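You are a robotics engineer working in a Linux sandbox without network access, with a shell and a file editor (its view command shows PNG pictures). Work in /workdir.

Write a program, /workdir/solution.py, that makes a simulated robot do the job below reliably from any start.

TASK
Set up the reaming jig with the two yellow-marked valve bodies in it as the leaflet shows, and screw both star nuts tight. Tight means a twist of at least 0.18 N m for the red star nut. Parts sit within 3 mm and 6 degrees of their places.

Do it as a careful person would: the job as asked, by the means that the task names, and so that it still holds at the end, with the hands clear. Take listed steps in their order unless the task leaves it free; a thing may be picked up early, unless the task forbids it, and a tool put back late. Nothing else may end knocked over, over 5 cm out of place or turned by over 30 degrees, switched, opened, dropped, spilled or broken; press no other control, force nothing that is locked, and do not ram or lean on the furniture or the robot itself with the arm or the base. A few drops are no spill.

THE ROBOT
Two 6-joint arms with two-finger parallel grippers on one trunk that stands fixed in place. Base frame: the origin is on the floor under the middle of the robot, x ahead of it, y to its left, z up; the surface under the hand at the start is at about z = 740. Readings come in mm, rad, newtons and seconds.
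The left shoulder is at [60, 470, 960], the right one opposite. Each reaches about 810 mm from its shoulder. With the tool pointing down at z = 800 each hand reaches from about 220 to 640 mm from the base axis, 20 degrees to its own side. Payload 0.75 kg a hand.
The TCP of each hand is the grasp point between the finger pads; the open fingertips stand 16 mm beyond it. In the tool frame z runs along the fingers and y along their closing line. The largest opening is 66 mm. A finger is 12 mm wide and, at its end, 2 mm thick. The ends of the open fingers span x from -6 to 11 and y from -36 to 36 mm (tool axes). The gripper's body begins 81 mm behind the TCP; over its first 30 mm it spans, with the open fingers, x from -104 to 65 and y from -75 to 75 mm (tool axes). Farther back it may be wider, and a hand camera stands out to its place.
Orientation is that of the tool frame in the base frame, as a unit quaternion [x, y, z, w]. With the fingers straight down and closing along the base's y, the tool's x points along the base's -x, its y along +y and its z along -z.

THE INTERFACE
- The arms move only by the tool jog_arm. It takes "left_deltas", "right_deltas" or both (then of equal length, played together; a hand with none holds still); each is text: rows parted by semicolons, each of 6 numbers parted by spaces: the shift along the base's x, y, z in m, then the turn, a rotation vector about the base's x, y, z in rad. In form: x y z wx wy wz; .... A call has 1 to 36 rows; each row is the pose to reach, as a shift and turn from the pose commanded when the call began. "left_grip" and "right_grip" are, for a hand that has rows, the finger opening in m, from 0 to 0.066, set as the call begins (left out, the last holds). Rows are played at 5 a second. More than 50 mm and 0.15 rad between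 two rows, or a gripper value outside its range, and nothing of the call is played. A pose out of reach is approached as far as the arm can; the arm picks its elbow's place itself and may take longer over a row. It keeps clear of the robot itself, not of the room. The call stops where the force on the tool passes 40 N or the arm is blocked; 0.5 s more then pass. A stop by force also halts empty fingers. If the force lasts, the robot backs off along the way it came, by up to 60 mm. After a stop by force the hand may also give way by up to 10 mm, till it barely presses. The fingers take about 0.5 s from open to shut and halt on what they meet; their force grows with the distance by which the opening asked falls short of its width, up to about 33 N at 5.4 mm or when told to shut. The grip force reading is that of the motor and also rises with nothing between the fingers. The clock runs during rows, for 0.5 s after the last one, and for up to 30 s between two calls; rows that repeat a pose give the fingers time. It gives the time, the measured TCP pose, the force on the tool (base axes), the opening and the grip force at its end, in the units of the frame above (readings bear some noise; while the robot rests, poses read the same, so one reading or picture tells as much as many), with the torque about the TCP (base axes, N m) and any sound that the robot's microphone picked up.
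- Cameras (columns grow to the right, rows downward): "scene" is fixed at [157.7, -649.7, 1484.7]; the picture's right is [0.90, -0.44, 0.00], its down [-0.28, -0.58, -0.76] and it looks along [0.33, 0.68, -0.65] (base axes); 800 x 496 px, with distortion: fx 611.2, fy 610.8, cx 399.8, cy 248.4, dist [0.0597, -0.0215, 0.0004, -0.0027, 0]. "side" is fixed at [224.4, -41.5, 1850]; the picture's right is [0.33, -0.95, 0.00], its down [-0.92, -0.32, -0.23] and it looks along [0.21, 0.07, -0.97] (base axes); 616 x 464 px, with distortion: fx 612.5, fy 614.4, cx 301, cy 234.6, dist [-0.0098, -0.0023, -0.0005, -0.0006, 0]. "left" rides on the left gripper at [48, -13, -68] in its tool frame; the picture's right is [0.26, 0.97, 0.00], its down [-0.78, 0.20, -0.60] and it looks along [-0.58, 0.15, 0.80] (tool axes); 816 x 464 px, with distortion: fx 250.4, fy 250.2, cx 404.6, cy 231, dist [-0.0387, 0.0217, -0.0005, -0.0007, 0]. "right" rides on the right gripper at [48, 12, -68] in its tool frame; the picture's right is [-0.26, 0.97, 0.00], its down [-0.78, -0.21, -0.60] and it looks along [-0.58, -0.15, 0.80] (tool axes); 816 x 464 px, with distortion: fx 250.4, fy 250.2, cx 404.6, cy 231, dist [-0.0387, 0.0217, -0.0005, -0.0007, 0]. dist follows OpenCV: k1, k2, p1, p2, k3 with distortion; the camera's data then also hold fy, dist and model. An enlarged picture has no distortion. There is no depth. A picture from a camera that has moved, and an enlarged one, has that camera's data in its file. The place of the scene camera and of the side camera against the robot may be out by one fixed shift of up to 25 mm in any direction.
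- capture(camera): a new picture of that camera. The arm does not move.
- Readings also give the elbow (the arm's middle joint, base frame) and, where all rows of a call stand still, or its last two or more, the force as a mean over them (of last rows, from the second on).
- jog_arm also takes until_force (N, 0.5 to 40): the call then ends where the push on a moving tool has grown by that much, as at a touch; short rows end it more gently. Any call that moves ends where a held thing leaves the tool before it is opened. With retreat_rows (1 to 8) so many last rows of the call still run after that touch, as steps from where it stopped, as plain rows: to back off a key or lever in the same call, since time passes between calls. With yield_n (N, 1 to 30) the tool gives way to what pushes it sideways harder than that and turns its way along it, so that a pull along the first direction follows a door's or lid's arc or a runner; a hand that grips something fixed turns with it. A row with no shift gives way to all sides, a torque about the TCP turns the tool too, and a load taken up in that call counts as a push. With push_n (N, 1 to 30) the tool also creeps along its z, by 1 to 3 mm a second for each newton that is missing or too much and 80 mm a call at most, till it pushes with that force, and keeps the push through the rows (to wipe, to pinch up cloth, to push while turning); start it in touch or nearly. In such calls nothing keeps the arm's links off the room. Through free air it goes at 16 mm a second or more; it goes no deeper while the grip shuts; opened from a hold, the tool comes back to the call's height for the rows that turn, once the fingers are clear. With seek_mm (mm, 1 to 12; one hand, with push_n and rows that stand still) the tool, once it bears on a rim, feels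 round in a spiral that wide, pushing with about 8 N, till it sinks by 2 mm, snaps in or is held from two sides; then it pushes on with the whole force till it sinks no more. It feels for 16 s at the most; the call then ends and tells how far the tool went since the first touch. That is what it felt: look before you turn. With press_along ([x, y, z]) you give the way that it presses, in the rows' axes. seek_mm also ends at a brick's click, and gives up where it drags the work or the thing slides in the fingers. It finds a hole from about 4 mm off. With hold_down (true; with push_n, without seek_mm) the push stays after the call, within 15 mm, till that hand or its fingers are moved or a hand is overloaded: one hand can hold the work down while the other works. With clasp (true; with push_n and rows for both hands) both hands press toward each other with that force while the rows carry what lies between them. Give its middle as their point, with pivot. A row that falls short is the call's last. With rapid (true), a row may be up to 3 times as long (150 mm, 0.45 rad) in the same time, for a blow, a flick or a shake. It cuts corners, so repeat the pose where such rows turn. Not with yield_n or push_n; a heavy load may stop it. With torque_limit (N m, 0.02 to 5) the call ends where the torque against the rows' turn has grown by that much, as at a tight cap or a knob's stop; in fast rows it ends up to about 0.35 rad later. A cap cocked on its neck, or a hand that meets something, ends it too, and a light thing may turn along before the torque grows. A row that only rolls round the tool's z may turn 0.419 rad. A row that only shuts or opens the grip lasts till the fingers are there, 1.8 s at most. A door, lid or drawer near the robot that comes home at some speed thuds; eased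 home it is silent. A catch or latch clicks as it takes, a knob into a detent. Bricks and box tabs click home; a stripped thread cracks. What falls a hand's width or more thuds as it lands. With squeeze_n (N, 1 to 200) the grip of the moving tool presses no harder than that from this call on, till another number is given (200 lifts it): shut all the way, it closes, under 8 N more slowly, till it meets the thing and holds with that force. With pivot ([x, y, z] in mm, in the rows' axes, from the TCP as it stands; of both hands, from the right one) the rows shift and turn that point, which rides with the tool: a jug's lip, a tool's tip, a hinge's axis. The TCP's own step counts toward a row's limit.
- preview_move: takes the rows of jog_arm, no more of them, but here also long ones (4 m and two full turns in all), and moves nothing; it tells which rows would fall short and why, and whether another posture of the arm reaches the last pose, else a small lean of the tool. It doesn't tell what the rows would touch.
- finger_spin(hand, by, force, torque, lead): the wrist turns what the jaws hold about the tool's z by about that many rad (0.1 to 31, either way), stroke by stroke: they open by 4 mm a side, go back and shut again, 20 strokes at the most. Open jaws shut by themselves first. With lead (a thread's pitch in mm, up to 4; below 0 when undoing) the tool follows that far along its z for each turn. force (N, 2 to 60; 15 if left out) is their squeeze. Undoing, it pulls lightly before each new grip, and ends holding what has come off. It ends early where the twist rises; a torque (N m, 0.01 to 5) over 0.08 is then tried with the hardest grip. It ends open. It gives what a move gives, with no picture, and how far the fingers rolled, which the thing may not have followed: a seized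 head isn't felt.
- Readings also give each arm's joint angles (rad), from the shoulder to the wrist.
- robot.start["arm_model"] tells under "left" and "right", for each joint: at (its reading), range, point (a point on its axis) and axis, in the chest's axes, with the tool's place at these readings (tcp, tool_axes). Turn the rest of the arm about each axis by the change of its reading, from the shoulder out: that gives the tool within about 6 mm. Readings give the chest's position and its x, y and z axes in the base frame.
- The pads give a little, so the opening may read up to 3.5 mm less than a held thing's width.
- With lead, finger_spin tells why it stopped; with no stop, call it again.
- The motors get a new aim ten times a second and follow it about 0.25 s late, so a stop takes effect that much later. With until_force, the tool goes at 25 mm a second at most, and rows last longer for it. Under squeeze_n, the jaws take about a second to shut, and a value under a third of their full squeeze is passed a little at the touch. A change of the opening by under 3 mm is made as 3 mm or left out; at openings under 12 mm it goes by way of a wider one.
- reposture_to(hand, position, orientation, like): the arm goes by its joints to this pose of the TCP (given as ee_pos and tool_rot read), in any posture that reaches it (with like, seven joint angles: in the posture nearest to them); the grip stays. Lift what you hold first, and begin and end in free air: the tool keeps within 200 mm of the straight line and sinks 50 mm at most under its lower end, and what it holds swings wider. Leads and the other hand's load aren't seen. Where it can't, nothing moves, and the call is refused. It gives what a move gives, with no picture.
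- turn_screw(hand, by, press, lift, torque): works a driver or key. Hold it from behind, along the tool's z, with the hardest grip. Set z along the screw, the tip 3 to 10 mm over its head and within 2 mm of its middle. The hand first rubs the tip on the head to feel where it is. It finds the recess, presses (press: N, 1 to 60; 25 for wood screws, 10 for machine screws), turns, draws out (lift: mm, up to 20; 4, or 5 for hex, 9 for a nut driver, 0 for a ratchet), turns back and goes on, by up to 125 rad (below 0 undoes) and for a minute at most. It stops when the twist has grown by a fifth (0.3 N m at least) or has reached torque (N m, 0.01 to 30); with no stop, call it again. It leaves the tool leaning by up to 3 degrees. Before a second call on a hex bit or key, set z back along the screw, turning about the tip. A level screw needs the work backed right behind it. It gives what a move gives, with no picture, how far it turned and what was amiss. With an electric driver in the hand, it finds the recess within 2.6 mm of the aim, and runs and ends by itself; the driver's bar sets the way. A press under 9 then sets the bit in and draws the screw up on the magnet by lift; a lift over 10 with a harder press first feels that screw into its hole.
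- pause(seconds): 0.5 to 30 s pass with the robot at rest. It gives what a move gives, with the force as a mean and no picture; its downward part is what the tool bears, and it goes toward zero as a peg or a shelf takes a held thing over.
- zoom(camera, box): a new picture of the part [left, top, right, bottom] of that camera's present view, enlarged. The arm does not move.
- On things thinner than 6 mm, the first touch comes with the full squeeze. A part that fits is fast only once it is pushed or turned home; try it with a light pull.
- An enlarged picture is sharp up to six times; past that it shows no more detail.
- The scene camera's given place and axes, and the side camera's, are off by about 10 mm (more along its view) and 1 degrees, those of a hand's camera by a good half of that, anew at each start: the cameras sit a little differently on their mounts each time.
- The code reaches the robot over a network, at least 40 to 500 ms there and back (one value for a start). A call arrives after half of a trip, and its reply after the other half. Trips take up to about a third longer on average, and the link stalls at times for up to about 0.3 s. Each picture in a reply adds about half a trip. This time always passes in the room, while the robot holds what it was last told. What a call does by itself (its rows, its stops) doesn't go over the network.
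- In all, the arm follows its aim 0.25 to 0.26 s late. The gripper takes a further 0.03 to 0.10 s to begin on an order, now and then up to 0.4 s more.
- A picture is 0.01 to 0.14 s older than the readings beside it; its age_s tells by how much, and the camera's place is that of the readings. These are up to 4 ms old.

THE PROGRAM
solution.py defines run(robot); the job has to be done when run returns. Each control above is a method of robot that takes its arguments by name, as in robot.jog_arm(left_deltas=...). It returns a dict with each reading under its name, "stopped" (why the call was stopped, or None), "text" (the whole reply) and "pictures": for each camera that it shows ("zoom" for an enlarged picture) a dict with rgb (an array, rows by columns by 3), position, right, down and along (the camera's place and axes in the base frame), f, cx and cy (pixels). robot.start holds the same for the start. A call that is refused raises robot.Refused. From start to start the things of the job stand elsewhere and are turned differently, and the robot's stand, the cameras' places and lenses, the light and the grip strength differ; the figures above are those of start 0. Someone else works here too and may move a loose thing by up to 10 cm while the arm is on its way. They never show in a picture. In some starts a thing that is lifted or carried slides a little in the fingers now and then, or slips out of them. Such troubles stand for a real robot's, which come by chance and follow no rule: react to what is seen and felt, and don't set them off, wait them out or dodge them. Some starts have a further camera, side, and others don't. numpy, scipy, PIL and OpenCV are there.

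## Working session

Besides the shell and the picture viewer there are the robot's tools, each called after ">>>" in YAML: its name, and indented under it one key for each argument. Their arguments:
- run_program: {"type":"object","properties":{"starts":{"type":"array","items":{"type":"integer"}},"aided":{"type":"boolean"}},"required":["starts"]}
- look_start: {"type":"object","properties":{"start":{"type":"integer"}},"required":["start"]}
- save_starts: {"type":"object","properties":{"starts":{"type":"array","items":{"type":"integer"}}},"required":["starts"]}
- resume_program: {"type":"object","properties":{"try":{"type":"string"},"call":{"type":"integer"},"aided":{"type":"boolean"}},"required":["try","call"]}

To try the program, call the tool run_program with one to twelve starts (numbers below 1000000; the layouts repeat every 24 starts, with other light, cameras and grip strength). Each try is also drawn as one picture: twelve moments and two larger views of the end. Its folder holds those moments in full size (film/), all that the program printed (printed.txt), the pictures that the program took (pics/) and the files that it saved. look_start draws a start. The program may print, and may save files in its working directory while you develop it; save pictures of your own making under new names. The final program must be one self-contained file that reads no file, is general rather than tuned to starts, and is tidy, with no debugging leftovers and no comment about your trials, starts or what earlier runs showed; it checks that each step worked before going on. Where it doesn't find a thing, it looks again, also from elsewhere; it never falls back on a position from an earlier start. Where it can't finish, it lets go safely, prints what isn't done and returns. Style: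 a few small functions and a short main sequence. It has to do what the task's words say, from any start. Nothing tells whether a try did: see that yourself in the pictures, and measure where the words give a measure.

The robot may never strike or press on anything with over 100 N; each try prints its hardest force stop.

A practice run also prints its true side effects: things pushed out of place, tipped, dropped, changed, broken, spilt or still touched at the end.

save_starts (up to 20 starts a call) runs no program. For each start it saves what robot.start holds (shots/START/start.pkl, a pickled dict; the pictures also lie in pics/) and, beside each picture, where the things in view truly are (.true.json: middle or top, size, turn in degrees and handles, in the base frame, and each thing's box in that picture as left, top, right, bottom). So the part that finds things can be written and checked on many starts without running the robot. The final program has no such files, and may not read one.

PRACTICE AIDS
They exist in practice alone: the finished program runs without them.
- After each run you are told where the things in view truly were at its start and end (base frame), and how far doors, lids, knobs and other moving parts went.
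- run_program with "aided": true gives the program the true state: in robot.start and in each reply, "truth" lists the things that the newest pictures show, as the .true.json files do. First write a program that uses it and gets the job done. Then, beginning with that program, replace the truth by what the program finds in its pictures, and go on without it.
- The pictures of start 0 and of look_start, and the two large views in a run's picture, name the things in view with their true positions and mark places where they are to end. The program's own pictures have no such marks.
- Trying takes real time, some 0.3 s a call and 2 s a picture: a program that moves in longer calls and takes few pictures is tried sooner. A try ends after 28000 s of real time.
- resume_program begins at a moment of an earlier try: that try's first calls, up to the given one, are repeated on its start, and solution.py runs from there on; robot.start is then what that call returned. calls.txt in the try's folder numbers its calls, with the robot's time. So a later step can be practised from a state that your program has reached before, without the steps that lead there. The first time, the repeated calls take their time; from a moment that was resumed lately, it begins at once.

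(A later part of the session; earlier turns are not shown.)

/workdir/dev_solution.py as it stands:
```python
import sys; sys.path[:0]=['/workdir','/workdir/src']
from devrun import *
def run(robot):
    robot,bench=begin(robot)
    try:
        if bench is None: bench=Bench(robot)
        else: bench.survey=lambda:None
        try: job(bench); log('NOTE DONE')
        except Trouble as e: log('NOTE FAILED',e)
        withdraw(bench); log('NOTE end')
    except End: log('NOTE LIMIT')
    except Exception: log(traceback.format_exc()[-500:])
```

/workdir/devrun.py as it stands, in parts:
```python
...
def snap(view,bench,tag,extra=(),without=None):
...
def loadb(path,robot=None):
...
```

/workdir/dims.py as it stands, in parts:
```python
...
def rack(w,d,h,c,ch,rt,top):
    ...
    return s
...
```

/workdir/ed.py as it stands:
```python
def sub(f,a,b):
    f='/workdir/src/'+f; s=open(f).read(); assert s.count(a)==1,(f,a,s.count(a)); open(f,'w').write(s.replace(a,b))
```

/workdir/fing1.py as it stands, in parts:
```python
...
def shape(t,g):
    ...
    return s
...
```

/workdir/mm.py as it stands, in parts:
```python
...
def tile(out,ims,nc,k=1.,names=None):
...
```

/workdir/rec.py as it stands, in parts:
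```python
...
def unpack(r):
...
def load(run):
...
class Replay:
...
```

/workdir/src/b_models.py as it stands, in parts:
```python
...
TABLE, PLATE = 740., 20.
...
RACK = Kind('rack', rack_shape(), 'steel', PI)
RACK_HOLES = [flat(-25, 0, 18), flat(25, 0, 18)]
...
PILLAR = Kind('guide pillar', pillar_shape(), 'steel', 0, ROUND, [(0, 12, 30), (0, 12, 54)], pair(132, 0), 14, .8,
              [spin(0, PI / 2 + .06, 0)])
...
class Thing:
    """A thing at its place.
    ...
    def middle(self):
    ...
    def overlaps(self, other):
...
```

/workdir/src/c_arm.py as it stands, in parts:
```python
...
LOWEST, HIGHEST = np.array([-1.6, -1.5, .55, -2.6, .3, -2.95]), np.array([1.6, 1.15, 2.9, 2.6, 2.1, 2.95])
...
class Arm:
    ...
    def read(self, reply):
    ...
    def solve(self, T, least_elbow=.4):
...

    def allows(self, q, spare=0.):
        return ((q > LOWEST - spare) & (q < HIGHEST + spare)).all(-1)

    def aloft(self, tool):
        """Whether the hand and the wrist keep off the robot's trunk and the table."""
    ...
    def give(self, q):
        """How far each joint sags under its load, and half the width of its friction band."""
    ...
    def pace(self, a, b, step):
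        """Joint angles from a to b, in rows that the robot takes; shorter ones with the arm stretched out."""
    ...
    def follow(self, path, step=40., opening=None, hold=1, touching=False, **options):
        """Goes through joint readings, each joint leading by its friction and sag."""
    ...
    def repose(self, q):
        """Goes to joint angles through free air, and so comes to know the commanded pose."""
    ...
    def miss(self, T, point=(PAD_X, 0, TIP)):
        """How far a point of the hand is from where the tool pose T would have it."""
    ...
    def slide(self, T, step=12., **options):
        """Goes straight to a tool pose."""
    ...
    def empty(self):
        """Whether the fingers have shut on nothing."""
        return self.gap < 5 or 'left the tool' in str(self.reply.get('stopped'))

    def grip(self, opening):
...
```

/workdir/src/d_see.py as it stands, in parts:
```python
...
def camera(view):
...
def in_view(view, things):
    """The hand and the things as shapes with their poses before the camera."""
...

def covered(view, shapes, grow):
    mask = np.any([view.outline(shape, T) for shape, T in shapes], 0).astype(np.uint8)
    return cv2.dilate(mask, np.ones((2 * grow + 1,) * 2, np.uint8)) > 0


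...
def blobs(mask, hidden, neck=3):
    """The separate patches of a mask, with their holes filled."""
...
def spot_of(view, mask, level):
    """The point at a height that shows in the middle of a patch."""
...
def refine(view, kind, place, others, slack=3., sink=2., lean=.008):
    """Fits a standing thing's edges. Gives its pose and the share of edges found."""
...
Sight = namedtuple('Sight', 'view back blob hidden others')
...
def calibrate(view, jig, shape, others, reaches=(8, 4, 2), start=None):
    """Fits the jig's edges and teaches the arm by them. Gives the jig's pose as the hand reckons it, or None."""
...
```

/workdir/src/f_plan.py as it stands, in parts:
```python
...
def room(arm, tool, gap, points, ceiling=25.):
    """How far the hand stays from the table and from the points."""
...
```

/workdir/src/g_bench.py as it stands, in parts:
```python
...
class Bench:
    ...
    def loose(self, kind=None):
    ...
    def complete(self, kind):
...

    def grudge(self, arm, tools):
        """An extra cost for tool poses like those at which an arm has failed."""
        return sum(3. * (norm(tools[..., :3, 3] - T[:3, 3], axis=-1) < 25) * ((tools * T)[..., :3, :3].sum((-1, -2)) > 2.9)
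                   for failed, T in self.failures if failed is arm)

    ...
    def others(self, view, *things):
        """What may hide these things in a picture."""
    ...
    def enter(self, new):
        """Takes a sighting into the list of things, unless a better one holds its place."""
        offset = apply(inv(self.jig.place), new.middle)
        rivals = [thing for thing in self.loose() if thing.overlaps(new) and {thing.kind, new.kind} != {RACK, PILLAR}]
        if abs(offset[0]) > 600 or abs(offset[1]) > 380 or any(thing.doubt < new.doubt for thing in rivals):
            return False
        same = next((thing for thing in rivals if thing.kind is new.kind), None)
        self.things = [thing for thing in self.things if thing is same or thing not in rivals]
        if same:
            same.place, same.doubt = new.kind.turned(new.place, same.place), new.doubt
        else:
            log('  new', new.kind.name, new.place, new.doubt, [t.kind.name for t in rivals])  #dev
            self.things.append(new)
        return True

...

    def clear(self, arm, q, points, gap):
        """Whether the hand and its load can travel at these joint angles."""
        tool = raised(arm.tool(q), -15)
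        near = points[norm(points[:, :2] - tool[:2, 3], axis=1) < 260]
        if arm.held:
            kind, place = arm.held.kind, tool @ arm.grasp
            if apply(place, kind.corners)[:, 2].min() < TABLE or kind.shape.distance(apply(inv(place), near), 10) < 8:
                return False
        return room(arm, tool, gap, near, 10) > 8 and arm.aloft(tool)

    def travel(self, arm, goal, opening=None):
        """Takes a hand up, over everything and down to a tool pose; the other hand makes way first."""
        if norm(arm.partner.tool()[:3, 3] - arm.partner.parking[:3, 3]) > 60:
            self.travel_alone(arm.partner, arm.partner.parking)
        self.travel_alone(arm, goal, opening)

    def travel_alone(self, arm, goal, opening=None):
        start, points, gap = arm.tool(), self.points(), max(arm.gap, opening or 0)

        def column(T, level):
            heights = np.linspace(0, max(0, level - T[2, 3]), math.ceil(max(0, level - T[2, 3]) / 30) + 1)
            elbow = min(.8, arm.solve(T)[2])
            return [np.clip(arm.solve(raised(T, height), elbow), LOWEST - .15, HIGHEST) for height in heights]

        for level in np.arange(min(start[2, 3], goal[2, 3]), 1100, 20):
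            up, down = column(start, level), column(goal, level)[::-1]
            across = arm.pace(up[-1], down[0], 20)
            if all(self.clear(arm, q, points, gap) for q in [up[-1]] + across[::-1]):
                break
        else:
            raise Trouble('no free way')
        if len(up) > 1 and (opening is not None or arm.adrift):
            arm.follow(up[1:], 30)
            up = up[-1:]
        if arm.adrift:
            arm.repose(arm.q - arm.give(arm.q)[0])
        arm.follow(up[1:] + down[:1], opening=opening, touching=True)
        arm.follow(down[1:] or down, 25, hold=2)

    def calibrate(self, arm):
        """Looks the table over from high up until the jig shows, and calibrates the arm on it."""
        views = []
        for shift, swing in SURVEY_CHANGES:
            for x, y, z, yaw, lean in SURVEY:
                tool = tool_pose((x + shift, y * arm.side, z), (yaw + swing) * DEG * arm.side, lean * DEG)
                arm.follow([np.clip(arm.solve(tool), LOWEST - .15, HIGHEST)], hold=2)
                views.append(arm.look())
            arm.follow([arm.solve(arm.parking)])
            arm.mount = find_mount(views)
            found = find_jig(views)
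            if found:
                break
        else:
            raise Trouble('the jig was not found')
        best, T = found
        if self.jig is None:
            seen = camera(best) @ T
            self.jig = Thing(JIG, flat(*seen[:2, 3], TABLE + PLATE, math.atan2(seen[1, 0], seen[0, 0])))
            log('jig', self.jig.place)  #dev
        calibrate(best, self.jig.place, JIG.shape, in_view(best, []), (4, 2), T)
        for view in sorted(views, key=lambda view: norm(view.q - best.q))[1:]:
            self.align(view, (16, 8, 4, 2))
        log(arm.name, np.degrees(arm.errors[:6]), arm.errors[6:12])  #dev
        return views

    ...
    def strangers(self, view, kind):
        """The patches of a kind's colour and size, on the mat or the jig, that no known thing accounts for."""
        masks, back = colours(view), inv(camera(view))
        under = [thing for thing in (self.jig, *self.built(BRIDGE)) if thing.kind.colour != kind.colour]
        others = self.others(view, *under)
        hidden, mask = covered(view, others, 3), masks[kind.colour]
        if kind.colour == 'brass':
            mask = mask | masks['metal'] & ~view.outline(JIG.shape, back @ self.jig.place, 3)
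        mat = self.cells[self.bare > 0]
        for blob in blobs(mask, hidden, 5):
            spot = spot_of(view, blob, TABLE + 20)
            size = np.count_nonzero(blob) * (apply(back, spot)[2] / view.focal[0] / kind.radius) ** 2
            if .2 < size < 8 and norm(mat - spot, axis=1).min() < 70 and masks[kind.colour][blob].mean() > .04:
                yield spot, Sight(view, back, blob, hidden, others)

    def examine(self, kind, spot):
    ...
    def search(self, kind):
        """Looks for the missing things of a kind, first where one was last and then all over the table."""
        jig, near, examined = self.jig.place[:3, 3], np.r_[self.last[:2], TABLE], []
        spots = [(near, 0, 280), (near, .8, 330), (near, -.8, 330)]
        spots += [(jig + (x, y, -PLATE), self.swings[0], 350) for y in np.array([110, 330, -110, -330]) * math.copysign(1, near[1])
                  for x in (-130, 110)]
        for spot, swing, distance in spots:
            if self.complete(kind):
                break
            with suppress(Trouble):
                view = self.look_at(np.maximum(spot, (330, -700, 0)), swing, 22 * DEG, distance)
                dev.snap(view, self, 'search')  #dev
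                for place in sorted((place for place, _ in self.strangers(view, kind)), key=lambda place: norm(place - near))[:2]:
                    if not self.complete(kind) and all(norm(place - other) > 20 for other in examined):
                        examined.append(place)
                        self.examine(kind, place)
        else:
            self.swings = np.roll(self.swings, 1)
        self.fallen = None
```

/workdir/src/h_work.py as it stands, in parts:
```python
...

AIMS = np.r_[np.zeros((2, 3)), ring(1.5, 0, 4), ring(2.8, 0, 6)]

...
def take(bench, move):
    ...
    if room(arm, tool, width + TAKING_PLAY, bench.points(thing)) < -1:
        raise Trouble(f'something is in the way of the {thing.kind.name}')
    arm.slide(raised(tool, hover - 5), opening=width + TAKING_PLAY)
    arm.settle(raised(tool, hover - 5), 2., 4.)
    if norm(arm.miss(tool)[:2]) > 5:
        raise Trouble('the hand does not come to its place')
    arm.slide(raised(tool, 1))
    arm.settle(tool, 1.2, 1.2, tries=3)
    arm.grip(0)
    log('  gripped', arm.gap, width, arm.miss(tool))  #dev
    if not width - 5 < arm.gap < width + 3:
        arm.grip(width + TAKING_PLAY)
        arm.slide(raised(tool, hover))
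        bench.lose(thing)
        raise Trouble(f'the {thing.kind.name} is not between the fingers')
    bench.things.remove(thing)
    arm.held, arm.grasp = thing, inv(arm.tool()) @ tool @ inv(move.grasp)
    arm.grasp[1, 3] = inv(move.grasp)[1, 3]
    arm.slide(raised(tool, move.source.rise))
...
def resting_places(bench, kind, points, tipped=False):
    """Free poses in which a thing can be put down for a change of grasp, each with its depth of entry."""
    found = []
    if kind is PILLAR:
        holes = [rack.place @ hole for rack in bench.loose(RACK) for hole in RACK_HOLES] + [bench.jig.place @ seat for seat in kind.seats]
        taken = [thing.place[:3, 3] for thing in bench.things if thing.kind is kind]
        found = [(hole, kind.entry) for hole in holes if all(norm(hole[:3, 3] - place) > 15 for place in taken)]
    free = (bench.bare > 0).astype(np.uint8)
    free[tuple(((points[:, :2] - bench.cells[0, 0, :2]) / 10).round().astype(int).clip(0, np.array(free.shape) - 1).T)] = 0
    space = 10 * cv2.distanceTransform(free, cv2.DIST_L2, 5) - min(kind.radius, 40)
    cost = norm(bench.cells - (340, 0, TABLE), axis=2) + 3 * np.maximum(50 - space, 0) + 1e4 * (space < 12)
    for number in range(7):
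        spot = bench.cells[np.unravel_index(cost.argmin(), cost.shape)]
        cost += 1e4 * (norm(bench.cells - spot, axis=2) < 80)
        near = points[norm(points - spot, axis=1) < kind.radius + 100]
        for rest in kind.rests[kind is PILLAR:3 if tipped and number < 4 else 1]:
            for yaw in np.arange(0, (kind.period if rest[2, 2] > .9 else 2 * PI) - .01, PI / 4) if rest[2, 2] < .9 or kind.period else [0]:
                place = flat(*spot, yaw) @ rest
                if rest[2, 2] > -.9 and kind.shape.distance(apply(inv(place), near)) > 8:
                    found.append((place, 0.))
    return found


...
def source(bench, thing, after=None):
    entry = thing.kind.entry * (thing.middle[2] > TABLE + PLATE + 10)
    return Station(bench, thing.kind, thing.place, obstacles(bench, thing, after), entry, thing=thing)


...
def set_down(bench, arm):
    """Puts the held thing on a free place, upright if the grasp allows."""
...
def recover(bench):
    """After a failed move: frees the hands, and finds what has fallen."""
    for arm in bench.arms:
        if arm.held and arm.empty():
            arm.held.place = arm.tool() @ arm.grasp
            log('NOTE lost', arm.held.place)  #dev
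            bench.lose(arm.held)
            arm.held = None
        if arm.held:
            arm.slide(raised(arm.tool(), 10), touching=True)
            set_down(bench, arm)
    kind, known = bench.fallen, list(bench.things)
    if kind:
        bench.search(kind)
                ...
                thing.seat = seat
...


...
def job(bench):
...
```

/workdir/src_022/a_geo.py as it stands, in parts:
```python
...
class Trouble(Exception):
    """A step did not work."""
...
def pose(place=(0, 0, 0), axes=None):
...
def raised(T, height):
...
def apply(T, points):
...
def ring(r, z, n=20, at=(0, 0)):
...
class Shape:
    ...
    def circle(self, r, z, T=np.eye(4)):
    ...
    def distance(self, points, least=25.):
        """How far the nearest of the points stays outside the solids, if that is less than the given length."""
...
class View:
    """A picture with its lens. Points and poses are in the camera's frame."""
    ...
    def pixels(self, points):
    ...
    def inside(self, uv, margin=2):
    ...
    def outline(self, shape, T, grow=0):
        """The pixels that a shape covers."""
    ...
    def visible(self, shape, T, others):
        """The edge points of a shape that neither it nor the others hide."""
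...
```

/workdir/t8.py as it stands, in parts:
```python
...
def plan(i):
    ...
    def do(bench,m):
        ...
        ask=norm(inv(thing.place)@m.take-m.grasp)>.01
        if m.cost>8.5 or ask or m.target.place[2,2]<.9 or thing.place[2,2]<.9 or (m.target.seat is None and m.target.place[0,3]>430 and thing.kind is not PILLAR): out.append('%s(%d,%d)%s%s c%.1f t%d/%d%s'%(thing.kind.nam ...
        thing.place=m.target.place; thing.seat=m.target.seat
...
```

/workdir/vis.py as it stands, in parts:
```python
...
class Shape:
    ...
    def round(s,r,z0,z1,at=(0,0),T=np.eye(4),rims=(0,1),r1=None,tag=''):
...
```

```bash
cd /workdir && python - <<'E'
from ed import sub
sub('c_arm.py','''        """Whether the fingers have shut on nothing."""
        return self.gap < 5 or 'left the tool' in str(self.reply.get('stopped'))''','''        """Whether the fingers have closed on nothing."""
        return self.gap < self.opening + 2 or 'left the tool' in str(self.reply.get('stopped'))''')
sub('h_work.py','''    arm.grip(0)
    log('  gripped', arm.gap, width, arm.miss(tool))  #dev
    if not width - 5 < arm.gap < width + 3:''','''    arm.grip(width - SQUEEZE)
    log('  gripped', arm.gap, width, arm.miss(tool))  #dev
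    if arm.empty() or arm.gap > width + 3:''')
sub('h_work.py','''AIMS = np.r_''','''# Fingers that are told to shut all the way would shoot a slipping thing off the table.
SQUEEZE = 7.
AIMS = np.r_''')
s=open('src/g_bench.py').read()
a=s.index("    def clear(self"); b=s.index("    def calibrate(self, arm)")
s=s[:a]+'''    def clear(self, arm, q, points, gap):
        """Whether the hand and its load can travel at these joint angles."""
        tool = raised(arm.tool(q), -15)
        near = points[norm(points[:, :2] - tool[:2, 3], axis=1) < 260]
        if arm.held:
            kind, place = arm.held.kind, tool @ arm.grasp
            if apply(place, kind.corners)[:, 2].min() < TABLE + 10 or kind.shape.distance(apply(inv(place), near), 10) < 8:
                return False
        return (arm.held or tool[2, 3] > TABLE + 65) and room(arm, tool, gap, near, 10) > 8 and arm.aloft(tool)

    def travel(self, arm, goal, opening=None):
        """Takes a hand to a tool pose; the other hand makes way first."""
        if norm(arm.partner.tool()[:3, 3] - arm.partner.parking[:3, 3]) > 60:
            self.travel_alone(arm.partner, arm.partner.parking)
        self.travel_alone(arm, goal, opening)

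    def travel_alone(self, arm, goal, opening=None):
        """Takes a hand up, across no higher than the things below it require, and down."""
        points, gap = self.points(), max(arm.gap, opening or 0)

        def least_level(q):
            for level in np.arange(min(arm.tool(q)[2, 3], 1090), 1100, 15):
                if self.clear(arm, arm.lifted(q, level), points, gap):
                    return level
            raise Trouble('no free way')

        def column(q, level):
            foot = arm.tool(q)[2, 3]
            return [arm.lifted(q, z) for z in np.linspace(foot, level, math.ceil(abs(level - foot) / 30) + 1)]

        way = [arm.q, *arm.pace(arm.q, arm.solve(goal), 20)]
        steps = np.arange(len(way))
        levels = ([least_level(q) for q in way] - 14 * (np.abs(steps - steps[:, None]) - 2).clip(0)).max(1)
        up, down = column(way[0], levels[0])[1:], column(way[-1], levels[-1])[-2::-1]
        if up and (opening is not None or arm.adrift):
            arm.follow(up, 30)
            up = []
        if arm.adrift:
            arm.repose(arm.q - arm.give(arm.q)[0])
        arm.follow(up + [arm.lifted(q, level) for q, level in zip(way, levels)][1:], opening=opening, touching=True)
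        arm.follow(down or way[-1:], 25, hold=2)

'''+s[b:]
open('src/g_bench.py','w').write(s)
sub('c_arm.py','''    def allows(self''','''    def lifted(self, q, level):
        """Joint angles that hold the tool at a height straight above where these do, or as nearly as the joints can."""
        T = self.tool(q)
        change = self.solve(raised(T, level - T[2, 3]), min(.8, q[2])) - q
        return np.clip(q + (change + PI) % (2 * PI) - PI, LOWEST - .15, HIGHEST + .1)

    def allows(self''')
# search
sub('g_bench.py','''        offset = apply(inv(self.jig.place), new.middle)
        rivals = [thing for thing in self.loose() if thing.overlaps(new) and {thing.kind, new.kind} != {RACK, PILLAR}]
        if abs(offset[0]) > 600 or abs(offset[1]) > 380 or any(thing.doubt < new.doubt for thing in rivals):''','''        rivals = [thing for thing in self.loose()
                  if thing.kind is new.kind is RACK or thing.overlaps(new) and {thing.kind, new.kind} != {RACK, PILLAR}]
        if not self.on_table(new.middle) or any(thing.doubt < new.doubt for thing in rivals):''')
sub('g_bench.py','''    def grudge(self''','''    def holes(self, kind):
        """The seats and rack holes for a kind that are not known to be filled."""
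        places = [self.jig.place @ seat for seat in kind.seats]
        places += [rack.place @ hole for rack in self.loose(RACK) for hole in RACK_HOLES if kind is PILLAR]
        return [place for place in places
                if all(norm(thing.place[:3, 3] - place[:3, 3]) > 15 for thing in self.things if thing.kind is kind)]

    def on_table(self, point):
        return (np.abs(apply(inv(self.jig.place), point))[:2] < (600, 380)).all()

    def grudge(self''')
sub('g_bench.py','''        mat = self.cells[self.bare > 0]
        for blob in blobs(mask, hidden, 5):
            spot = spot_of(view, blob, TABLE + 20)
            size = np.count_nonzero(blob) * (apply(back, spot)[2] / view.focal[0] / kind.radius) ** 2
            if .2 < size < 8 and norm(mat - spot, axis=1).min() < 70 and masks[kind.colour][blob].mean() > .04:
                yield spot, Sight(view, back, blob, hidden, others)
''','''        ground = masks['mat'] | covered(view, in_view(view, under), 2)
        for blob in blobs(mask, hidden, 5):
            spot, around = spot_of(view, blob, TABLE + 20), grown(blob, 7) & ~grown(blob, 3) & ~hidden
            size = np.count_nonzero(blob) * (apply(back, spot)[2] / view.focal[0] / kind.radius) ** 2
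            apart = np.count_nonzero(ground & around) > .65 * np.count_nonzero(around) + 10
            if .2 < size < 8 and apart and self.on_table(spot) and masks[kind.colour][blob].mean() > .04:
                yield spot, Sight(view, back, blob, hidden, others)

    def check_holes(self, view, kind):
        """Takes in the steel things that stand in holes, where their colour does not set them off."""
        for hole in self.holes(kind) if kind.colour == 'steel' else ():
            seen = apply(inv(camera(view)) @ hole, kind.middle)
            if norm(seen) < 330 and view.inside(view.pixels(seen), 30) and not self.complete(kind):
                place, share = refine(view, kind, hole, self.others(view), 1.5, 1.)
                log('NOTE hole', hole, share, norm(seen))  #dev
                if share > .6:
                    self.things.append(Thing(kind, place, norm(seen)))
''')
sub('g_bench.py','''                dev.snap(view, self, 'search')  #dev
''','''                dev.snap(view, self, 'search')  #dev
                self.check_holes(view, kind)
''')
sub('d_see.py','''def covered(view, shapes, grow):
    mask = np.any([view.outline(shape, T) for shape, T in shapes], 0).astype(np.uint8)
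    return cv2.dilate(mask, np.ones((2 * grow + 1,) * 2, np.uint8)) > 0
''','''def grown(mask, pixels):
    return cv2.dilate(mask.view(np.uint8), np.ones((2 * pixels + 1,) * 2, np.uint8)) > 0


def covered(view, shapes, grow):
    return grown(np.any([view.outline(shape, T) for shape, T in shapes], 0), grow)
''')
sub('h_work.py','''    found = []
    if kind is PILLAR:
        holes = [rack.place @ hole for rack in bench.loose(RACK) for hole in RACK_HOLES] + [bench.jig.place @ seat for seat in kind.seats]
        taken = [thing.place[:3, 3] for thing in bench.things if thing.kind is kind]
        found = [(hole, kind.entry) for hole in holes if all(norm(hole[:3, 3] - place) > 15 for place in taken)]
''','''    found = [(hole, kind.entry) for hole in bench.holes(kind) if kind is PILLAR]
''')
sub('h_work.py',"kind.rests[kind is PILLAR:3 if tipped","kind.rests[:3 if tipped")
sub('h_work.py','''        if arm.held:
            arm.slide(raised(arm.tool(), 10), touching=True)
            set_down(bench, arm)''','''        if arm.held:
            set_down(bench, arm)''')
sub('h_work.py','''    entry = thing.kind.entry * (thing.middle[2] > TABLE + PLATE + 10)''','''    entry = thing.kind.entry * (thing.middle[2] > TABLE + PLATE + 10 and thing.place[2, 3] > TABLE + 16)''')
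E
grep -n "steady" src/h_work.py; cp dev_solution.py solution.py; sed -i 's/ or m.target.place\[2,2\]<.9/ or m.target.place[2,2]<.9 or (thing.kind is PILLAR and m.cost>2)/' t8.py;  OMP_NUM_THREADS=1 python t8.py 13 4 0 2
```

```text
17:    steady = thing.upright and (thing.kind is PILLAR or thing.place[2, 3] < TABLE + 6)
18:    place, share = refine(view, thing.kind, thing.place, bench.others(view, thing), 2., lean=.008 if steady else .05)
4 13s n20 pill(631,248)>(330,200)l c6.4 t15/16; pill(330,200)r c3.5 t45/45
13 14s n24 bloc(387,374)>(310,60)l c9.4 t0/0; bloc(555,242)l c3.8 t33/30*; bloc(608,114)l c5.7 t26/23*; pill(640,302)>(320,100)l c3.4 t15/16; body(622,-11)>(327,107)r c10.4 t41/41
0 12s n19 pill(516,305)>(360,-20)l c2.7 t9/8; body(615,-49)r c3.8 t33/30*
2 21s n24 wash(619,-47)>(330,-30)r c10.2 t41/41*; pill(545,373)>(340,-100)l c4.0 t22/23
```

```bash
cd /workdir && python - <<'E'
from ed import sub
sub('h_work.py',' and thing.place[2, 3] > TABLE + 16)',')')
E
```

```text
(no output)
```

>>> run_program:
  starts: [1,4]

```text
start 1: the program ran to its end; ended at 895 s after 460 calls; force stops 0; side effects: none; picture: runs/029_start1/film.png
truly, at the start (base frame, mm): black vee block middle [293.0, 398.0, 753.0], turned 46.0 degrees; black vee block middle [277.0, 334.0, 753.0], turned 38.0 degrees; black vee block middle [395.0, 322.0, 753.0], turned -154.0 degrees; black vee block middle [572.0, 189.0, 753.0], turned 48.0 degrees; black vee block middle [583.0, 247.0, 753.0], turned 165.0 degrees; black vee block middle [544.0, 300.0, 753.0], turned -92.0 degrees; blue bridge plate middle [307.0, 146.0, 746.0], turned 107.0 degrees; yellow-marked valve body middle [591.0, 118.0, 765.0], turned 158.0 degrees; guide pillar middle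 [486.0, 402.0, 789.0], turned -114.0 degrees; knurled guide bush middle [371.0, -340.0, 751.0], turned -121.0 degrees; thick brass washer middle [325.0, -41.0, 744.0], turned -75.0 degrees; yellow-marked valve body middle [495.0, -199.0, 765.0], turned -69.0 degrees; guide pillar middle [465.0, 356.0, 789.0], turned -114.0 degrees; knurled guide bush middle [573.0, -258.0, 751.0], turned 154.0 degrees; thick brass washer middle [268.0, -274.0, 744.0], turned -80.0 degrees; red star nut middle [399.0, -130.0, 750.0], turned 37.0 degrees
truly, at the end (base frame, mm): black vee block middle [443.0, 151.0, 766.0], turned -89.0 degrees; black vee block middle [470.0, 123.0, 766.0], turned 0.0 degrees; black vee block middle [470.0, 78.0, 766.0], turned -180.0 degrees; black vee block middle [470.0, 177.0, 766.0], turned -180.0 degrees; black vee block middle [443.0, 51.0, 766.0], turned 90.0 degrees; black vee block middle [470.0, 23.0, 766.0], turned -180.0 degrees; blue bridge plate middle [469.0, 101.0, 830.0], turned 90.0 degrees; yellow-marked valve body middle [458.0, 151.0, 798.0], turned -90.0 degrees; guide pillar middle [470.0, 232.0, 792.0], turned 165.0 degrees; knurled guide bush middle [351.0, -90.0, 755.0], turned -45.0 degrees; thick brass washer middle [325.0, -41.0, 744.0], turned -75.0 degrees; yellow-marked valve body middle [459.0, 51.0, 798.0], turned -90.0 degrees; guide pillar middle [470.0, -32.0, 792.0], turned -23.0 degrees; knurled guide bush middle [313.0, 107.0, 751.0], turned 122.0 degrees; thick brass washer middle [268.0, -274.0, 744.0], turned -80.0 degrees; red star nut middle [399.0, -130.0, 750.0], turned 37.0 degrees

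start 4: the program ran to its end; ended at 1267 s after 618 calls; force stops 0; side effects: none; picture: runs/029_start4/film.png
truly, at the start (base frame, mm): black vee block middle [369.0, 46.0, 753.0], turned -142.0 degrees; black vee block middle [392.0, 232.0, 753.0], turned 11.0 degrees; black vee block middle [395.0, 142.0, 753.0], turned 124.0 degrees; black vee block middle [616.0, -79.0, 753.0], turned 112.0 degrees; black vee block middle [442.0, 281.0, 753.0], turned 0.0 degrees; black vee block middle [353.0, 141.0, 753.0], turned 70.0 degrees; blue bridge plate middle [380.0, -154.0, 746.0], turned -86.0 degrees; yellow-marked valve body middle [593.0, -169.0, 765.0], turned -151.0 degrees; guide pillar middle [624.0, 258.0, 789.0], turned -77.0 degrees; knurled guide bush middle [444.0, -124.0, 751.0], turned 137.0 degrees; thick brass washer middle [485.0, -300.0, 744.0], turned 146.0 degrees; yellow-marked valve body middle [723.0, -403.0, 765.0], turned -28.0 degrees; guide pillar middle [635.0, 210.0, 789.0], turned -77.0 degrees; knurled guide bush middle [464.0, -354.0, 751.0], turned 125.0 degrees; thick brass washer middle [460.0, -451.0, 744.0], turned 79.0 degrees; red star nut middle [309.0, -144.0, 750.0], turned 19.0 degrees
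truly, at the end (base frame, mm): black vee block middle [520.0, -127.0, 766.0], turned -180.0 degrees; black vee block middle [520.0, 27.0, 766.0], turned 0.0 degrees; black vee block middle [520.0, -73.0, 766.0], turned 0.0 degrees; black vee block middle [493.0, 0.0, 766.0], turned 90.0 degrees; black vee block middle [493.0, -100.0, 766.0], turned -90.0 degrees; black vee block middle [520.0, -27.0, 766.0], turned 0.0 degrees; blue bridge plate middle [520.0, -50.0, 830.0], turned 90.0 degrees; yellow-marked valve body middle [508.0, 0.0, 798.0], turned -90.0 degrees; guide pillar middle [520.0, -182.0, 791.0], turned -90.0 degrees; knurled guide bush middle [401.0, 45.0, 751.0], turned -71.0 degrees; thick brass washer middle [485.0, -300.0, 744.0], turned 146.0 degrees; yellow-marked valve body middle [508.0, -100.0, 798.0], turned -90.0 degrees; guide pillar middle [520.0, 82.0, 791.0], turned -113.0 degrees; knurled guide bush middle [520.0, 0.0, 836.0], turned 7.0 degrees; thick brass washer middle [460.0, -451.0, 744.0], turned 79.0 degrees; red star nut middle [309.0, -144.0, 750.0], turned 19.0 degrees
```

```bash
cd /workdir && python lg.py 029_start1 0 2000 | cut -c1-330; python lg.py 029_start4 0 2000| cut -c1-330
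```

```text
== 029_start1 20 moves
32 vee [77 10] l30 c1.0 t16: H.82(0.6,3.2,p-0.1) L5[-0.3 0.8 1.2] S.87 [-0.0 0.1 -0.7] 1.99
49 vee [-77 10] l30 c0.9 t16: H.83(0.6,-0.5,p1.1) L9[0.5 -1.8 0.2] S.87 [0.7 -0.6 -1.0] 1.38
75 vee [23 10] l30 c0.7 t8: H.84(-0.2,-0.1,p-0.0) L6[0.5 0.5 0.4] S.78 [-0.4 0.4 -0.9] 1.66
95 vee [50 -17] l14 c0.5 t8: H.90(-0.1,-0.4,p-0.1) L9[-0.5 0.4 0.5] S.83 [-0.2 -0.2 -1.8] 1.20
119 vee [-50 -17] l14 c0.3 t8: H.81(0.1,-0.0,p-0.2) L11[-0.1 0.4 0.5] S.85 [0.1 0.4 -0.8] 2.03
143 vee [-23 10] l30 c1.8 t0: H.86(0.0,0.6,p0.0) L8[0.2 0.6 1.0] S.86 [-0.9 0.7 -0.6] 2.71
164 pill [132 10] l12 c1.8 t30: H.91(0.6,-0.5,p-1.0) L12[-1.3 4.3 -0.1] S.92 [0.1 -0.2 0.1] 0.19
190 pill [-132 10] l12 c0.1 t8: H.81(0.1,0.9,p-1.5) L15[-2.4 2.1 -0.3] S.95 [0.3 -0.4 -0.7] 0.10
234 body [50 10] r27 c2.3 t30: !240 valve body lies otherwise
240 body [50 10] r27 c1.9 t30: H.85(-0.1,-0.2,p-0.1) L6[-1.1 -0.4 0.1] S.76 [-0.2 0.7 0.3] 0.32
259 body [-50 10] l27 c1.2 t23: H.73(0.6,-0.1,p-1.2) L8[-0.1 0.1 0.2] S.73 [-0.2 -0.1 0.3] 0.66
283 plat [0 10] l40 c0.0 t0: H.90(0.0,-0.4,p-0.0) L11[0.8 -0.1 0.7] S.94 [0.1 0.0 0.1] 0.25
306 bush relay r30 c2.7 t8: H.57(-0.7,-1.7,p-0.1) L5[0.6 0.5 2.6]
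325 bush [-50 10] l30 c0.0 t0: !338 stopped in row 4 (left hand): held thing left tool; commande !338 lost <325.5 70.9 789.1 y49.9 t0.5> !343 hole <471.5 149.9 825.0 y-93.0 t0.0> 0.00 258.10 !343 hole <466.3 50.0 825.0 y-93.0 t0.0> 0.37 276.06 !349   622    guess 0.58 [54.9 57.9] [38.3 58.4] <311.9 113.2 739.1 y-0.0 t0.1> [0.0 0
349 bush relay r30 c2.6 t0: !360 no free way H.59(0.4,-1.7,p-0.6) L4[0.5 0.2 0.6]
368 bush [-50 10] l30 c1.0 t16: !382 stopped in row 9 (left hand): held thing left tool; commande !382 lost <404.6 -20.8 858.3 y40.3 t0.5> !392 hole <466.3 50.0 825.0 y-93.0 t0.0> 0.24 258.33 !398   734    guess 0.51 [46.8 73.6] [18.8 28.6] <345.0 -81.9 739.0 y-0.0 t0.0> [-0.0 -0.0 1.0] 0.01 !398   734    guess 0.53 [53.6 76.1] 
398 bush [-50 10] r30 c7.8 t67: !401 guide bush does not show !411   761    guess 0.53 [46.0 76.4] [31.6 27.3] <341.9 -83.1 740.8 y0.0 t0.0> [-0.0 0.0 1.0] 0.01 !411   761    guess 0.52 [56.0 74.6] [24.9 13.4] <333.6 -77.1 755.1 y160.0 t90.0> [-1.0 -0.0 -0.0] 0.01 !411   761    guess 0.47 [49.9 67.8] [21.1 13.1] <348.8 -75.9 762
411 bush [-50 10] r30 c8.1 t67: !414 guide bush does not show !424   791    guess 0.55 [46.3 76.4] [36.5 30.6] <342.5 -82.5 740.1 y-0.0 t0.1> [-0.0 -0.0 1.0] 0.01 !424   791    guess 0.52 [53.8 75.1] [23.4 16.5] <333.6 -76.8 753.6 y-23.4 t90.0> [-1.0 0.0 0.0] 0.01 !424   791    guess 0.46 [49.6 65.8] [18.0 14.2] <349.4 -76.2 761
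424 bush [-50 10] r30 c7.8 t67: !427 guide bush does not show !437   820    guess 0.54 [44.9 74.7] [32.1 33.1] <342.8 -84.7 740.4 y-0.0 t0.0> [-0.0 -0.0 1.0] 0.01 !437   820    guess 0.53 [54.1 78.2] [22.2 19.5] <333.5 -75.2 755.0 y-24.5 t90.0> [-1.0 0.0 0.0] 0.01 !437   820    guess 0.47 [49.9 69.7] [21.4 10.2] <347.9 -75.0 762
437 bush [50 10] l30 c4.2 t30: !444 guide bush does not show !444 FAILED guide bush does not show !456   877    guess 0.53 [45.6 74.2] [32.2 27.6] <342.3 -81.8 740.0 y-0.0 t0.0> [0.0 0.0 1.0] 0.01 !456   877    guess 0.51 [55.3 74.6] [20.6 15.5] <334.0 -75.8 754.8 y157.7 t90.0> [-1.0 -0.0 -0.0] 0.01 !456   877    guess 0.47 [49.
== 029_start4 21 moves
32 vee [-77 10] l14 c6.7 t41: H.78(1.5,-1.8,p-2.0) L7[-1.4 0.6 -6.5] H.87(-0.1,1.1,p2.3) L9[-0.8 0.4 1.3] S.91 [0.6 -0.1 -1.7] 1.13
61 vee [77 10] r14 c6.2 t45: H.89(-2.1,2.5,p-0.9) L6[-0.7 -0.1 1.1] S.93 [0.7 0.5 -1.4] 1.42
84 vee [-23 10] r14 c3.6 t30: H.83(-0.5,-0.4,p0.1) L9[-2.2 0.0 1.5] S.72 [1.2 0.2 -1.2] 0.64
107 vee relay l14 c4.0 t0: H.88(0.1,-0.8,p-0.4) L4[-1.6 1.4 0.6]
126 vee [23 10] r14 c1.4 t30: H.96(0.5,-0.2,p-0.3) L7[-0.4 0.6 1.0] S.98 [0.0 -0.2 -0.6] 0.85
150 vee relay l14 c3.4 t0: H.90(0.8,-1.4,p-0.4) L4[1.6 -0.3 0.5]
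169 vee [50 -17] r14 c0.8 t0: H.79(-0.5,0.3,p-0.1) L12[-0.4 -0.7 1.3] S.96 [0.3 -0.2 -0.3] 2.08
198 vee [-50 -17] r30 c4.8 t30: H.83(-0.5,-1.0,p-0.7) L15[-3.5 -1.3 -5.1] H.86(-0.1,0.3,p0.0) L8[-1.5 1.2 0.9] S.87 [-0.4 0.3 -0.6] 3.07
236 pill relay l12 c3.5 t16: H.66(-0.9,0.8,p-1.3) L5[-1.9 2.4 -5.4] H.70(0.0,5.1,p0.6) L5[-1.4 2.0 -0.3]
262 pill [132 10] r12 c0.7 t16: H.79(-0.0,-0.8,p-0.4) L9[-0.8 -0.3 1.2] S.89 [0.5 -0.3 -0.5] 0.27
290 pill [-132 10] l12 c0.8 t16: H.74(-0.2,-0.4,p0.0) L8[0.3 -1.0 1.1] S.84 [-0.0 0.3 0.1] 0.18
315 body [-50 10] r27 c2.7 t23: H.71(-0.4,-0.3,p-2.4) L5[0.2 -0.4 0.0] S.69 [0.0 0.1 -0.6] 0.16
336 body [50 10] r27 c2.5 t37: H.91(-0.1,-0.3,p0.3) L10[-1.4 -0.5 -0.4] S.93 [-0.7 0.8 0.3] 0.47
361 plat [0 10] r40 c1.3 t23: H.95(1.1,-1.5,p0.1) L17[-1.0 -0.9 -0.4] S.97 [-0.0 0.1 -0.2] 0.33
392 bush [-50 10] r30 c1.3 t30: H.95(-1.2,1.6,p1.9) L7[0.6 -0.7 3.0] S.96 [-0.9 -0.5 -4.8] 0.62 S.85 [-0.6 -0.4 -5.8] 1.58 !418 guide bush is not in its seat
418 bush [-50 10] r30 c5.7 t30: H.98(1.1,0.4,p1.4) L4[-2.7 -1.5 -19.2] H.98(0.0,0.0,p0.0) L5[-1.2 -1.9 -19.3] !439 guide bush does not go in H.90(-0.1,0.1,p0.1) L4[0.6 0.4 1.2]
448 bush [-50 10] l30 c4.4 t30: H.96(0.4,-1.3,p-0.0) L5[-1.9 1.0 -19.0] H1.00(0.1,-0.1,p-0.6) L5[-1.5 1.2 -19.2] !475 guide bush does not go in H.83(-0.3,0.2,p-1.0) L4[-0.2 -0.5 1.2]
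483 bush [-50 10] l30 c5.0 t23: H.52(0.1,-1.5,p-0.4) L6[-1.7 1.8 -21.2] H.51(-0.9,3.1,p6.9) L4[-2.1 1.4 -19.6] !506 guide bush does not go in H.57(-0.7,0.7,p2.6) L3[-0.3 -0.2 0.2]
513 bush [-50 10] l30 c4.8 t30: !517 guide bush does not show !530  1045    guess 0.58 [73.8 65.7 69.3] [37.9 20.1 25.4] <411.8 32.0 738.7 y-0.0 t0.0> [0.0 0.0 1.0] 0.01 !530  1045    guess 0.58 [77.8 68.9 66.8] [37.1 18.3 20.6] <416.8 43.5 754.2 y-113.3 t90.0> [-1.0 -0.0 0.0] 0.01 !530  1045    guess 0.53 [73.5 57.2 59.7] [42.2
530 bush [-50 10] l30 c8.2 t55: !533 guide bush does not show !546  1094    guess 0.58 [74.0 67.6 70.2] [34.8 22.4 24.1] <411.6 31.7 738.7 y-0.0 t0.0> [0.0 0.0 1.0] 0.01 !546  1094    guess 0.60 [76.2 66.1 68.6] [40.1 20.7 35.4] <399.2 31.7 755.2 y4.0 t90.0> [-1.0 0.0 0.0] 0.01 !546  1094    guess 0.55 [72.7 63.5 66.4] [39.2 16.
546 bush [-50 10] l30 c8.2 t55: !549 guide bush does not show !549 FAILED guide bush does not show !562  1140    guess 0.58 [74.8 65.9 69.5] [34.6 22.9 25.6] <411.9 31.8 738.8 y0.0 t0.0> [0.0 -0.0 1.0] 0.01 !562  1140    guess 0.59 [78.0 68.5 68.0] [34.8 20.4 24.7] <417.8 43.5 754.8 y-116.2 t90.0> [-1.0 -0.0 0.0] 0.01 !562  1140
```

```bash
cd /workdir && ls runs/029_start1/s0{39,40}* runs/029_start4/s0{41,51,52,53}* | xargs -n1 basename | tr '\n' ' '; cat > crop.py <<'E'
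# crop.py run id:x,y ... raw crops (picture rotated as in snaps) beside the snap
import sys,glob,cv2,numpy as np
from rec import load,unpack
from mm import tile
ims=[];names=[];cache={}
for a in sys.argv[3:]:
    run,n,*xy=a.split(':'); n=int(n)
    if run not in cache: cache[run]=load(run)
    raw=list(unpack(cache[run][n][2])['pictures'].values())[0]['rgb'][::-1,::-1,::-1]
    snap=cv2.imread(sorted(glob.glob('runs/%s/s%04d_*'%(run,n)))[-1])
    h=int(sys.argv[1]); x,y=map(int,xy[0].split(',')) if xy else (410,290)
    x,y=min(max(x,h),816-h),min(max(y,h),464-h)
    for im in (raw,snap): ims.append(cv2.resize(np.ascontiguousarray(im[y-h:y+h,x-h:x+h]),(320,320),interpolation=cv2.INTER_CUBIC)); names.append(str(n))
tile('/workdir/view/a.png',ims,int(sys.argv[2]),1.,names)
E
python crop.py 70 4 029_start1:395 029_start1:398 029_start1:401 029_start4:417 029_start4:418 029_start4:517 029_start4:530 029_start4:533
```

```text
s0392_search.jpg s0395_examine.jpg s0398_examine.jpg s0398_found.jpg s0401_locate.jpg s0405_search.jpg s0408_examine.jpg s0416_seat.jpg s0418_seat.jpg s0517_locate.jpg s0521_search.jpg s0524_examine.jpg s0527_examine.jpg s0530_examine.jpg s0530_found.jpg s0533_locate.jpg s0537_search.jpg Traceback (most recent call last):
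  File "/workdir/crop.py", line 9, in <module>
    raw=list(unpack(cache[run][n][2])['pictures'].values())[0]['rgb'][::-1,::-1,::-1]
        ~~~~~~~~~~~~~~~~~~~~~~~~~~~~~~~~~~~~~~~~~~~~~~~~~~~^^^
IndexError: list index out of range
```

```bash
cd /workdir && python crop.py 70 4 029_start1:395 029_start1:398 029_start1:401 029_start4:416 029_start4:418 029_start4:517 029_start4:530 029_start4:533
```

```text
(no output)
```

View /workdir/view/a.png

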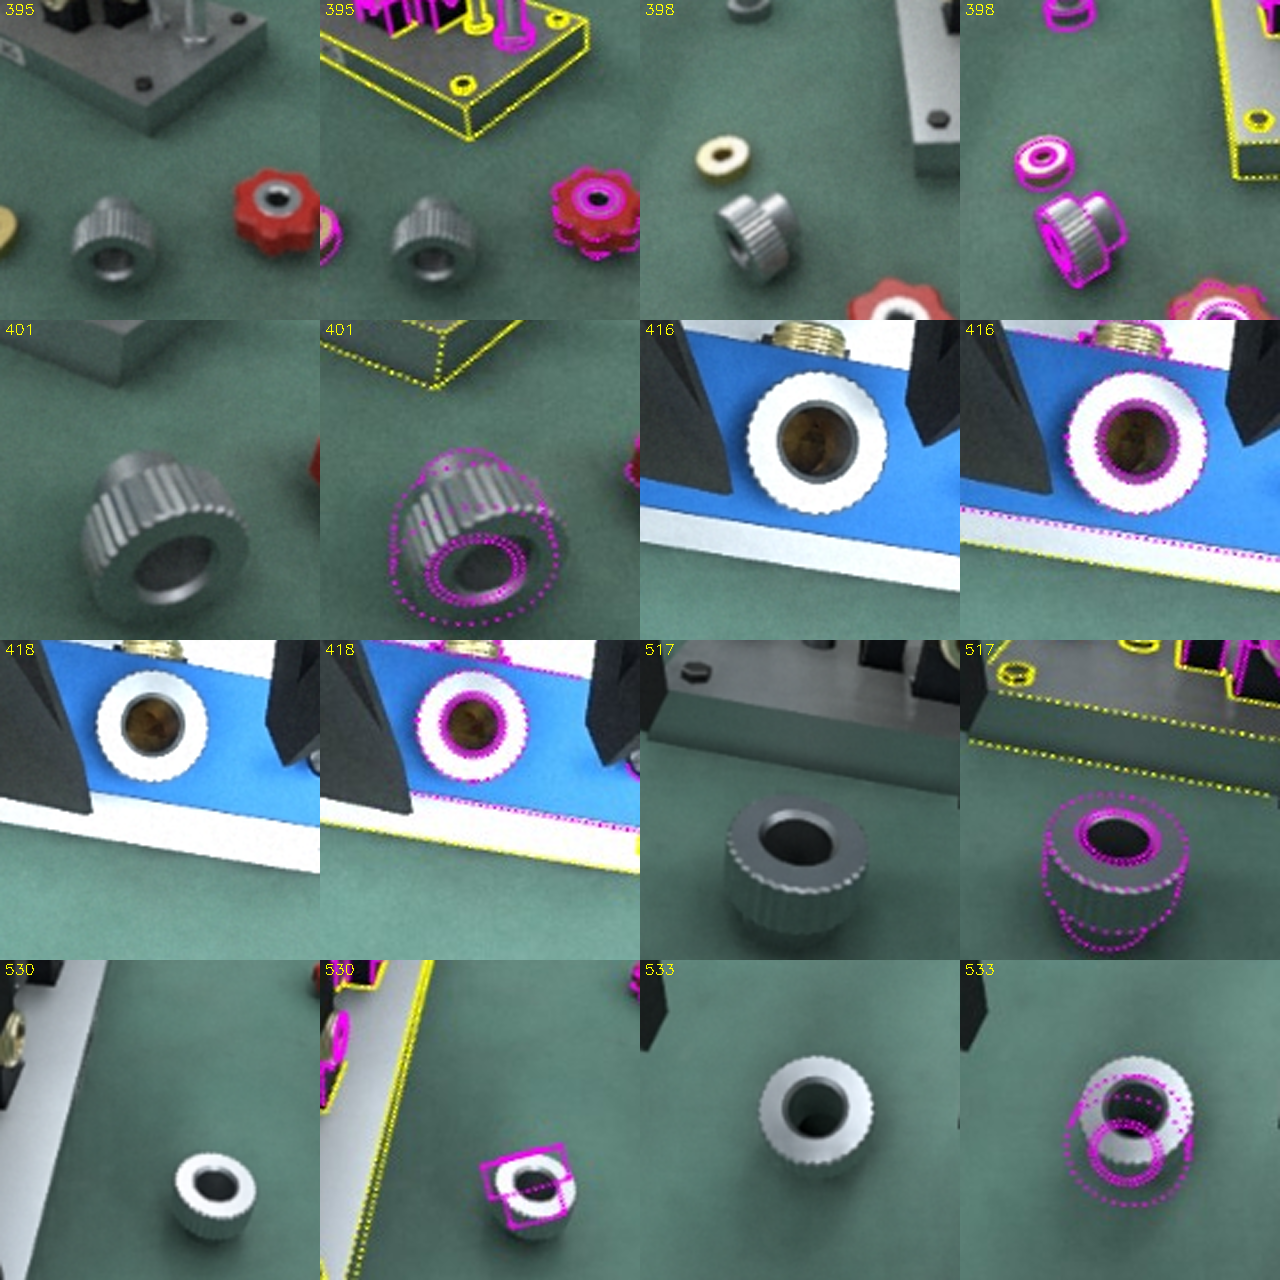

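```bash
cd /workdir && cat > rp.py <<'E'
# replay helpers
from devrun import *
from rec import Replay,End,unpack,load
import h_work,d_see,g_bench,glob
np.set_printoptions(precision=2,suppress=True,linewidth=170)
_c={}
def at(run,n):
    r=_c.get(run) or Replay(run); _c[run]=r; r.n=n; dev.robot=r; dev.save=lambda b:None; dev.snap=lambda *a:None
    b=loadb('runs/%s/b%04d.pkl'%(run,n),r); b.survey=lambda:None
    return b
def draw(view,shape,T,h=60,others=(),size=320):
    c=view.pixels(apply(T,np.concatenate(shape.corners).mean(0))); k=size/2/h
    M=np.array([[-k,0,size/2+k*c[0]],[0,-k,size/2+k*c[1]]]); im=cv2.warpAffine(view.rgb[:,:,::-1].copy(),M,(size,size),flags=cv2.INTER_CUBIC)
    for u in view.pixels(apply(T,view.visible(shape,T,others)[0])): cv2.circle(im,tuple((M@[*u,1]*16).astype(int)),14,(255,0,255),-1,cv2.LINE_AA,4)
    return im
E
cat > t24.py <<'E'
# collect the fits of locate / in-hand / seat / sights from replays
from rp import *
data=[]; dev.quiet=True
def keep(tag,view,kind,T,others):
    v=View.__new__(View); v.__dict__={k:x for k,x in view.__dict__.items() if k in('rgb','size','focal','centre','dist')}
    data.append((tag,run,dev.robot.n,v,kind,T,[(s.faces,P) for s,P in others if norm(P[:3,3])<400],camera(view)))
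def snap(view,bench,tag,extra=(),without=None):
    if tag in('locate','seat'): keep(tag,view,extra[0].kind,inv(camera(view))@extra[0].place,bench.others(view,without))
    if tag=='above': keep(tag,view,view.arm.held.kind,inv(view.arm.mount)@view.arm.grasp,in_view(view,[]))
run=sys.argv[1]
b=at(run,32); dev.snap=snap
try: job(b)
except (End,Trouble) as e: print(repr(e))
pickle.dump(data,open('fits_%s.pkl'%run,'wb')); print(len(data))
E
export OMP_NUM_THREADS=1; time (python t24.py 029_start1 & python t24.py 029_start4; wait)
```

```text
Trouble('the guide bush does not show')
44
Trouble('the guide bush does not show')
61
real	1m33.899s
user	2m52.784s
sys	0m1.808s
```

```bash
cd /workdir && cat > t25.py <<'E'
from rp import *
from mm import tile
D=pickle.load(open('fits_029_start4.pkl','rb'))+pickle.load(open('fits_029_start1.pkl','rb'))
ims=[];names=[]
for tag,run,n,v,kind,T,oth,eye in D:
    if kind is not BUSH: continue
    v.tones=cv2.GaussianBlur(np.sqrt(v.rgb.astype(np.float32)+8)*16,(0,0),.6)
    W=eye@T
    if tag=='seat':
        # move along the ray to the nominal height
        top=apply(W,(0,0,23)); ray=top-eye[:3,3]; W=pose(ray*((848-top[2])/ray[2]))@W; T=inv(eye)@W
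        rs=np.arange(5,17,.25); prof=[]
        for r in rs:
            uv=v.pixels(apply(T,ring(r,23,90))).astype(np.float32); prof.append(cv2.remap(v.tones,uv[None],None,cv2.INTER_LINEAR)[0].mean(0))
        prof=np.array(prof); g=np.sqrt((np.gradient(prof,axis=0)**2).mean(1))
        print(n,[(rs[k],round(g[k],1)) for k in range(1,len(rs)-1) if g[k]>g[k-1] and g[k]>=g[k+1]],norm(ray))
    if len(ims)<12 and (tag=='above' and n not in(431,470,500) or tag=='locate'): ims.append(draw(v,kind.shape,T,62)); names.append('%s %d'%(tag,n))
tile('view/a.png',ims,4,1.,names)
E
python t25.py
```

```text
416 [(np.float64(7.0), np.float32(12.7)), (np.float64(8.5), np.float32(21.4)), (np.float64(11.25), np.float32(0.3)), (np.float64(12.0), np.float32(0.3)), (np.float64(14.25), np.float32(19.8))] 122.97793697744436
418 [(np.float64(7.25), np.float32(12.7)), (np.float64(8.25), np.float32(16.4)), (np.float64(11.25), np.float32(0.1)), (np.float64(14.25), np.float32(15.1))] 154.38827618532704
```

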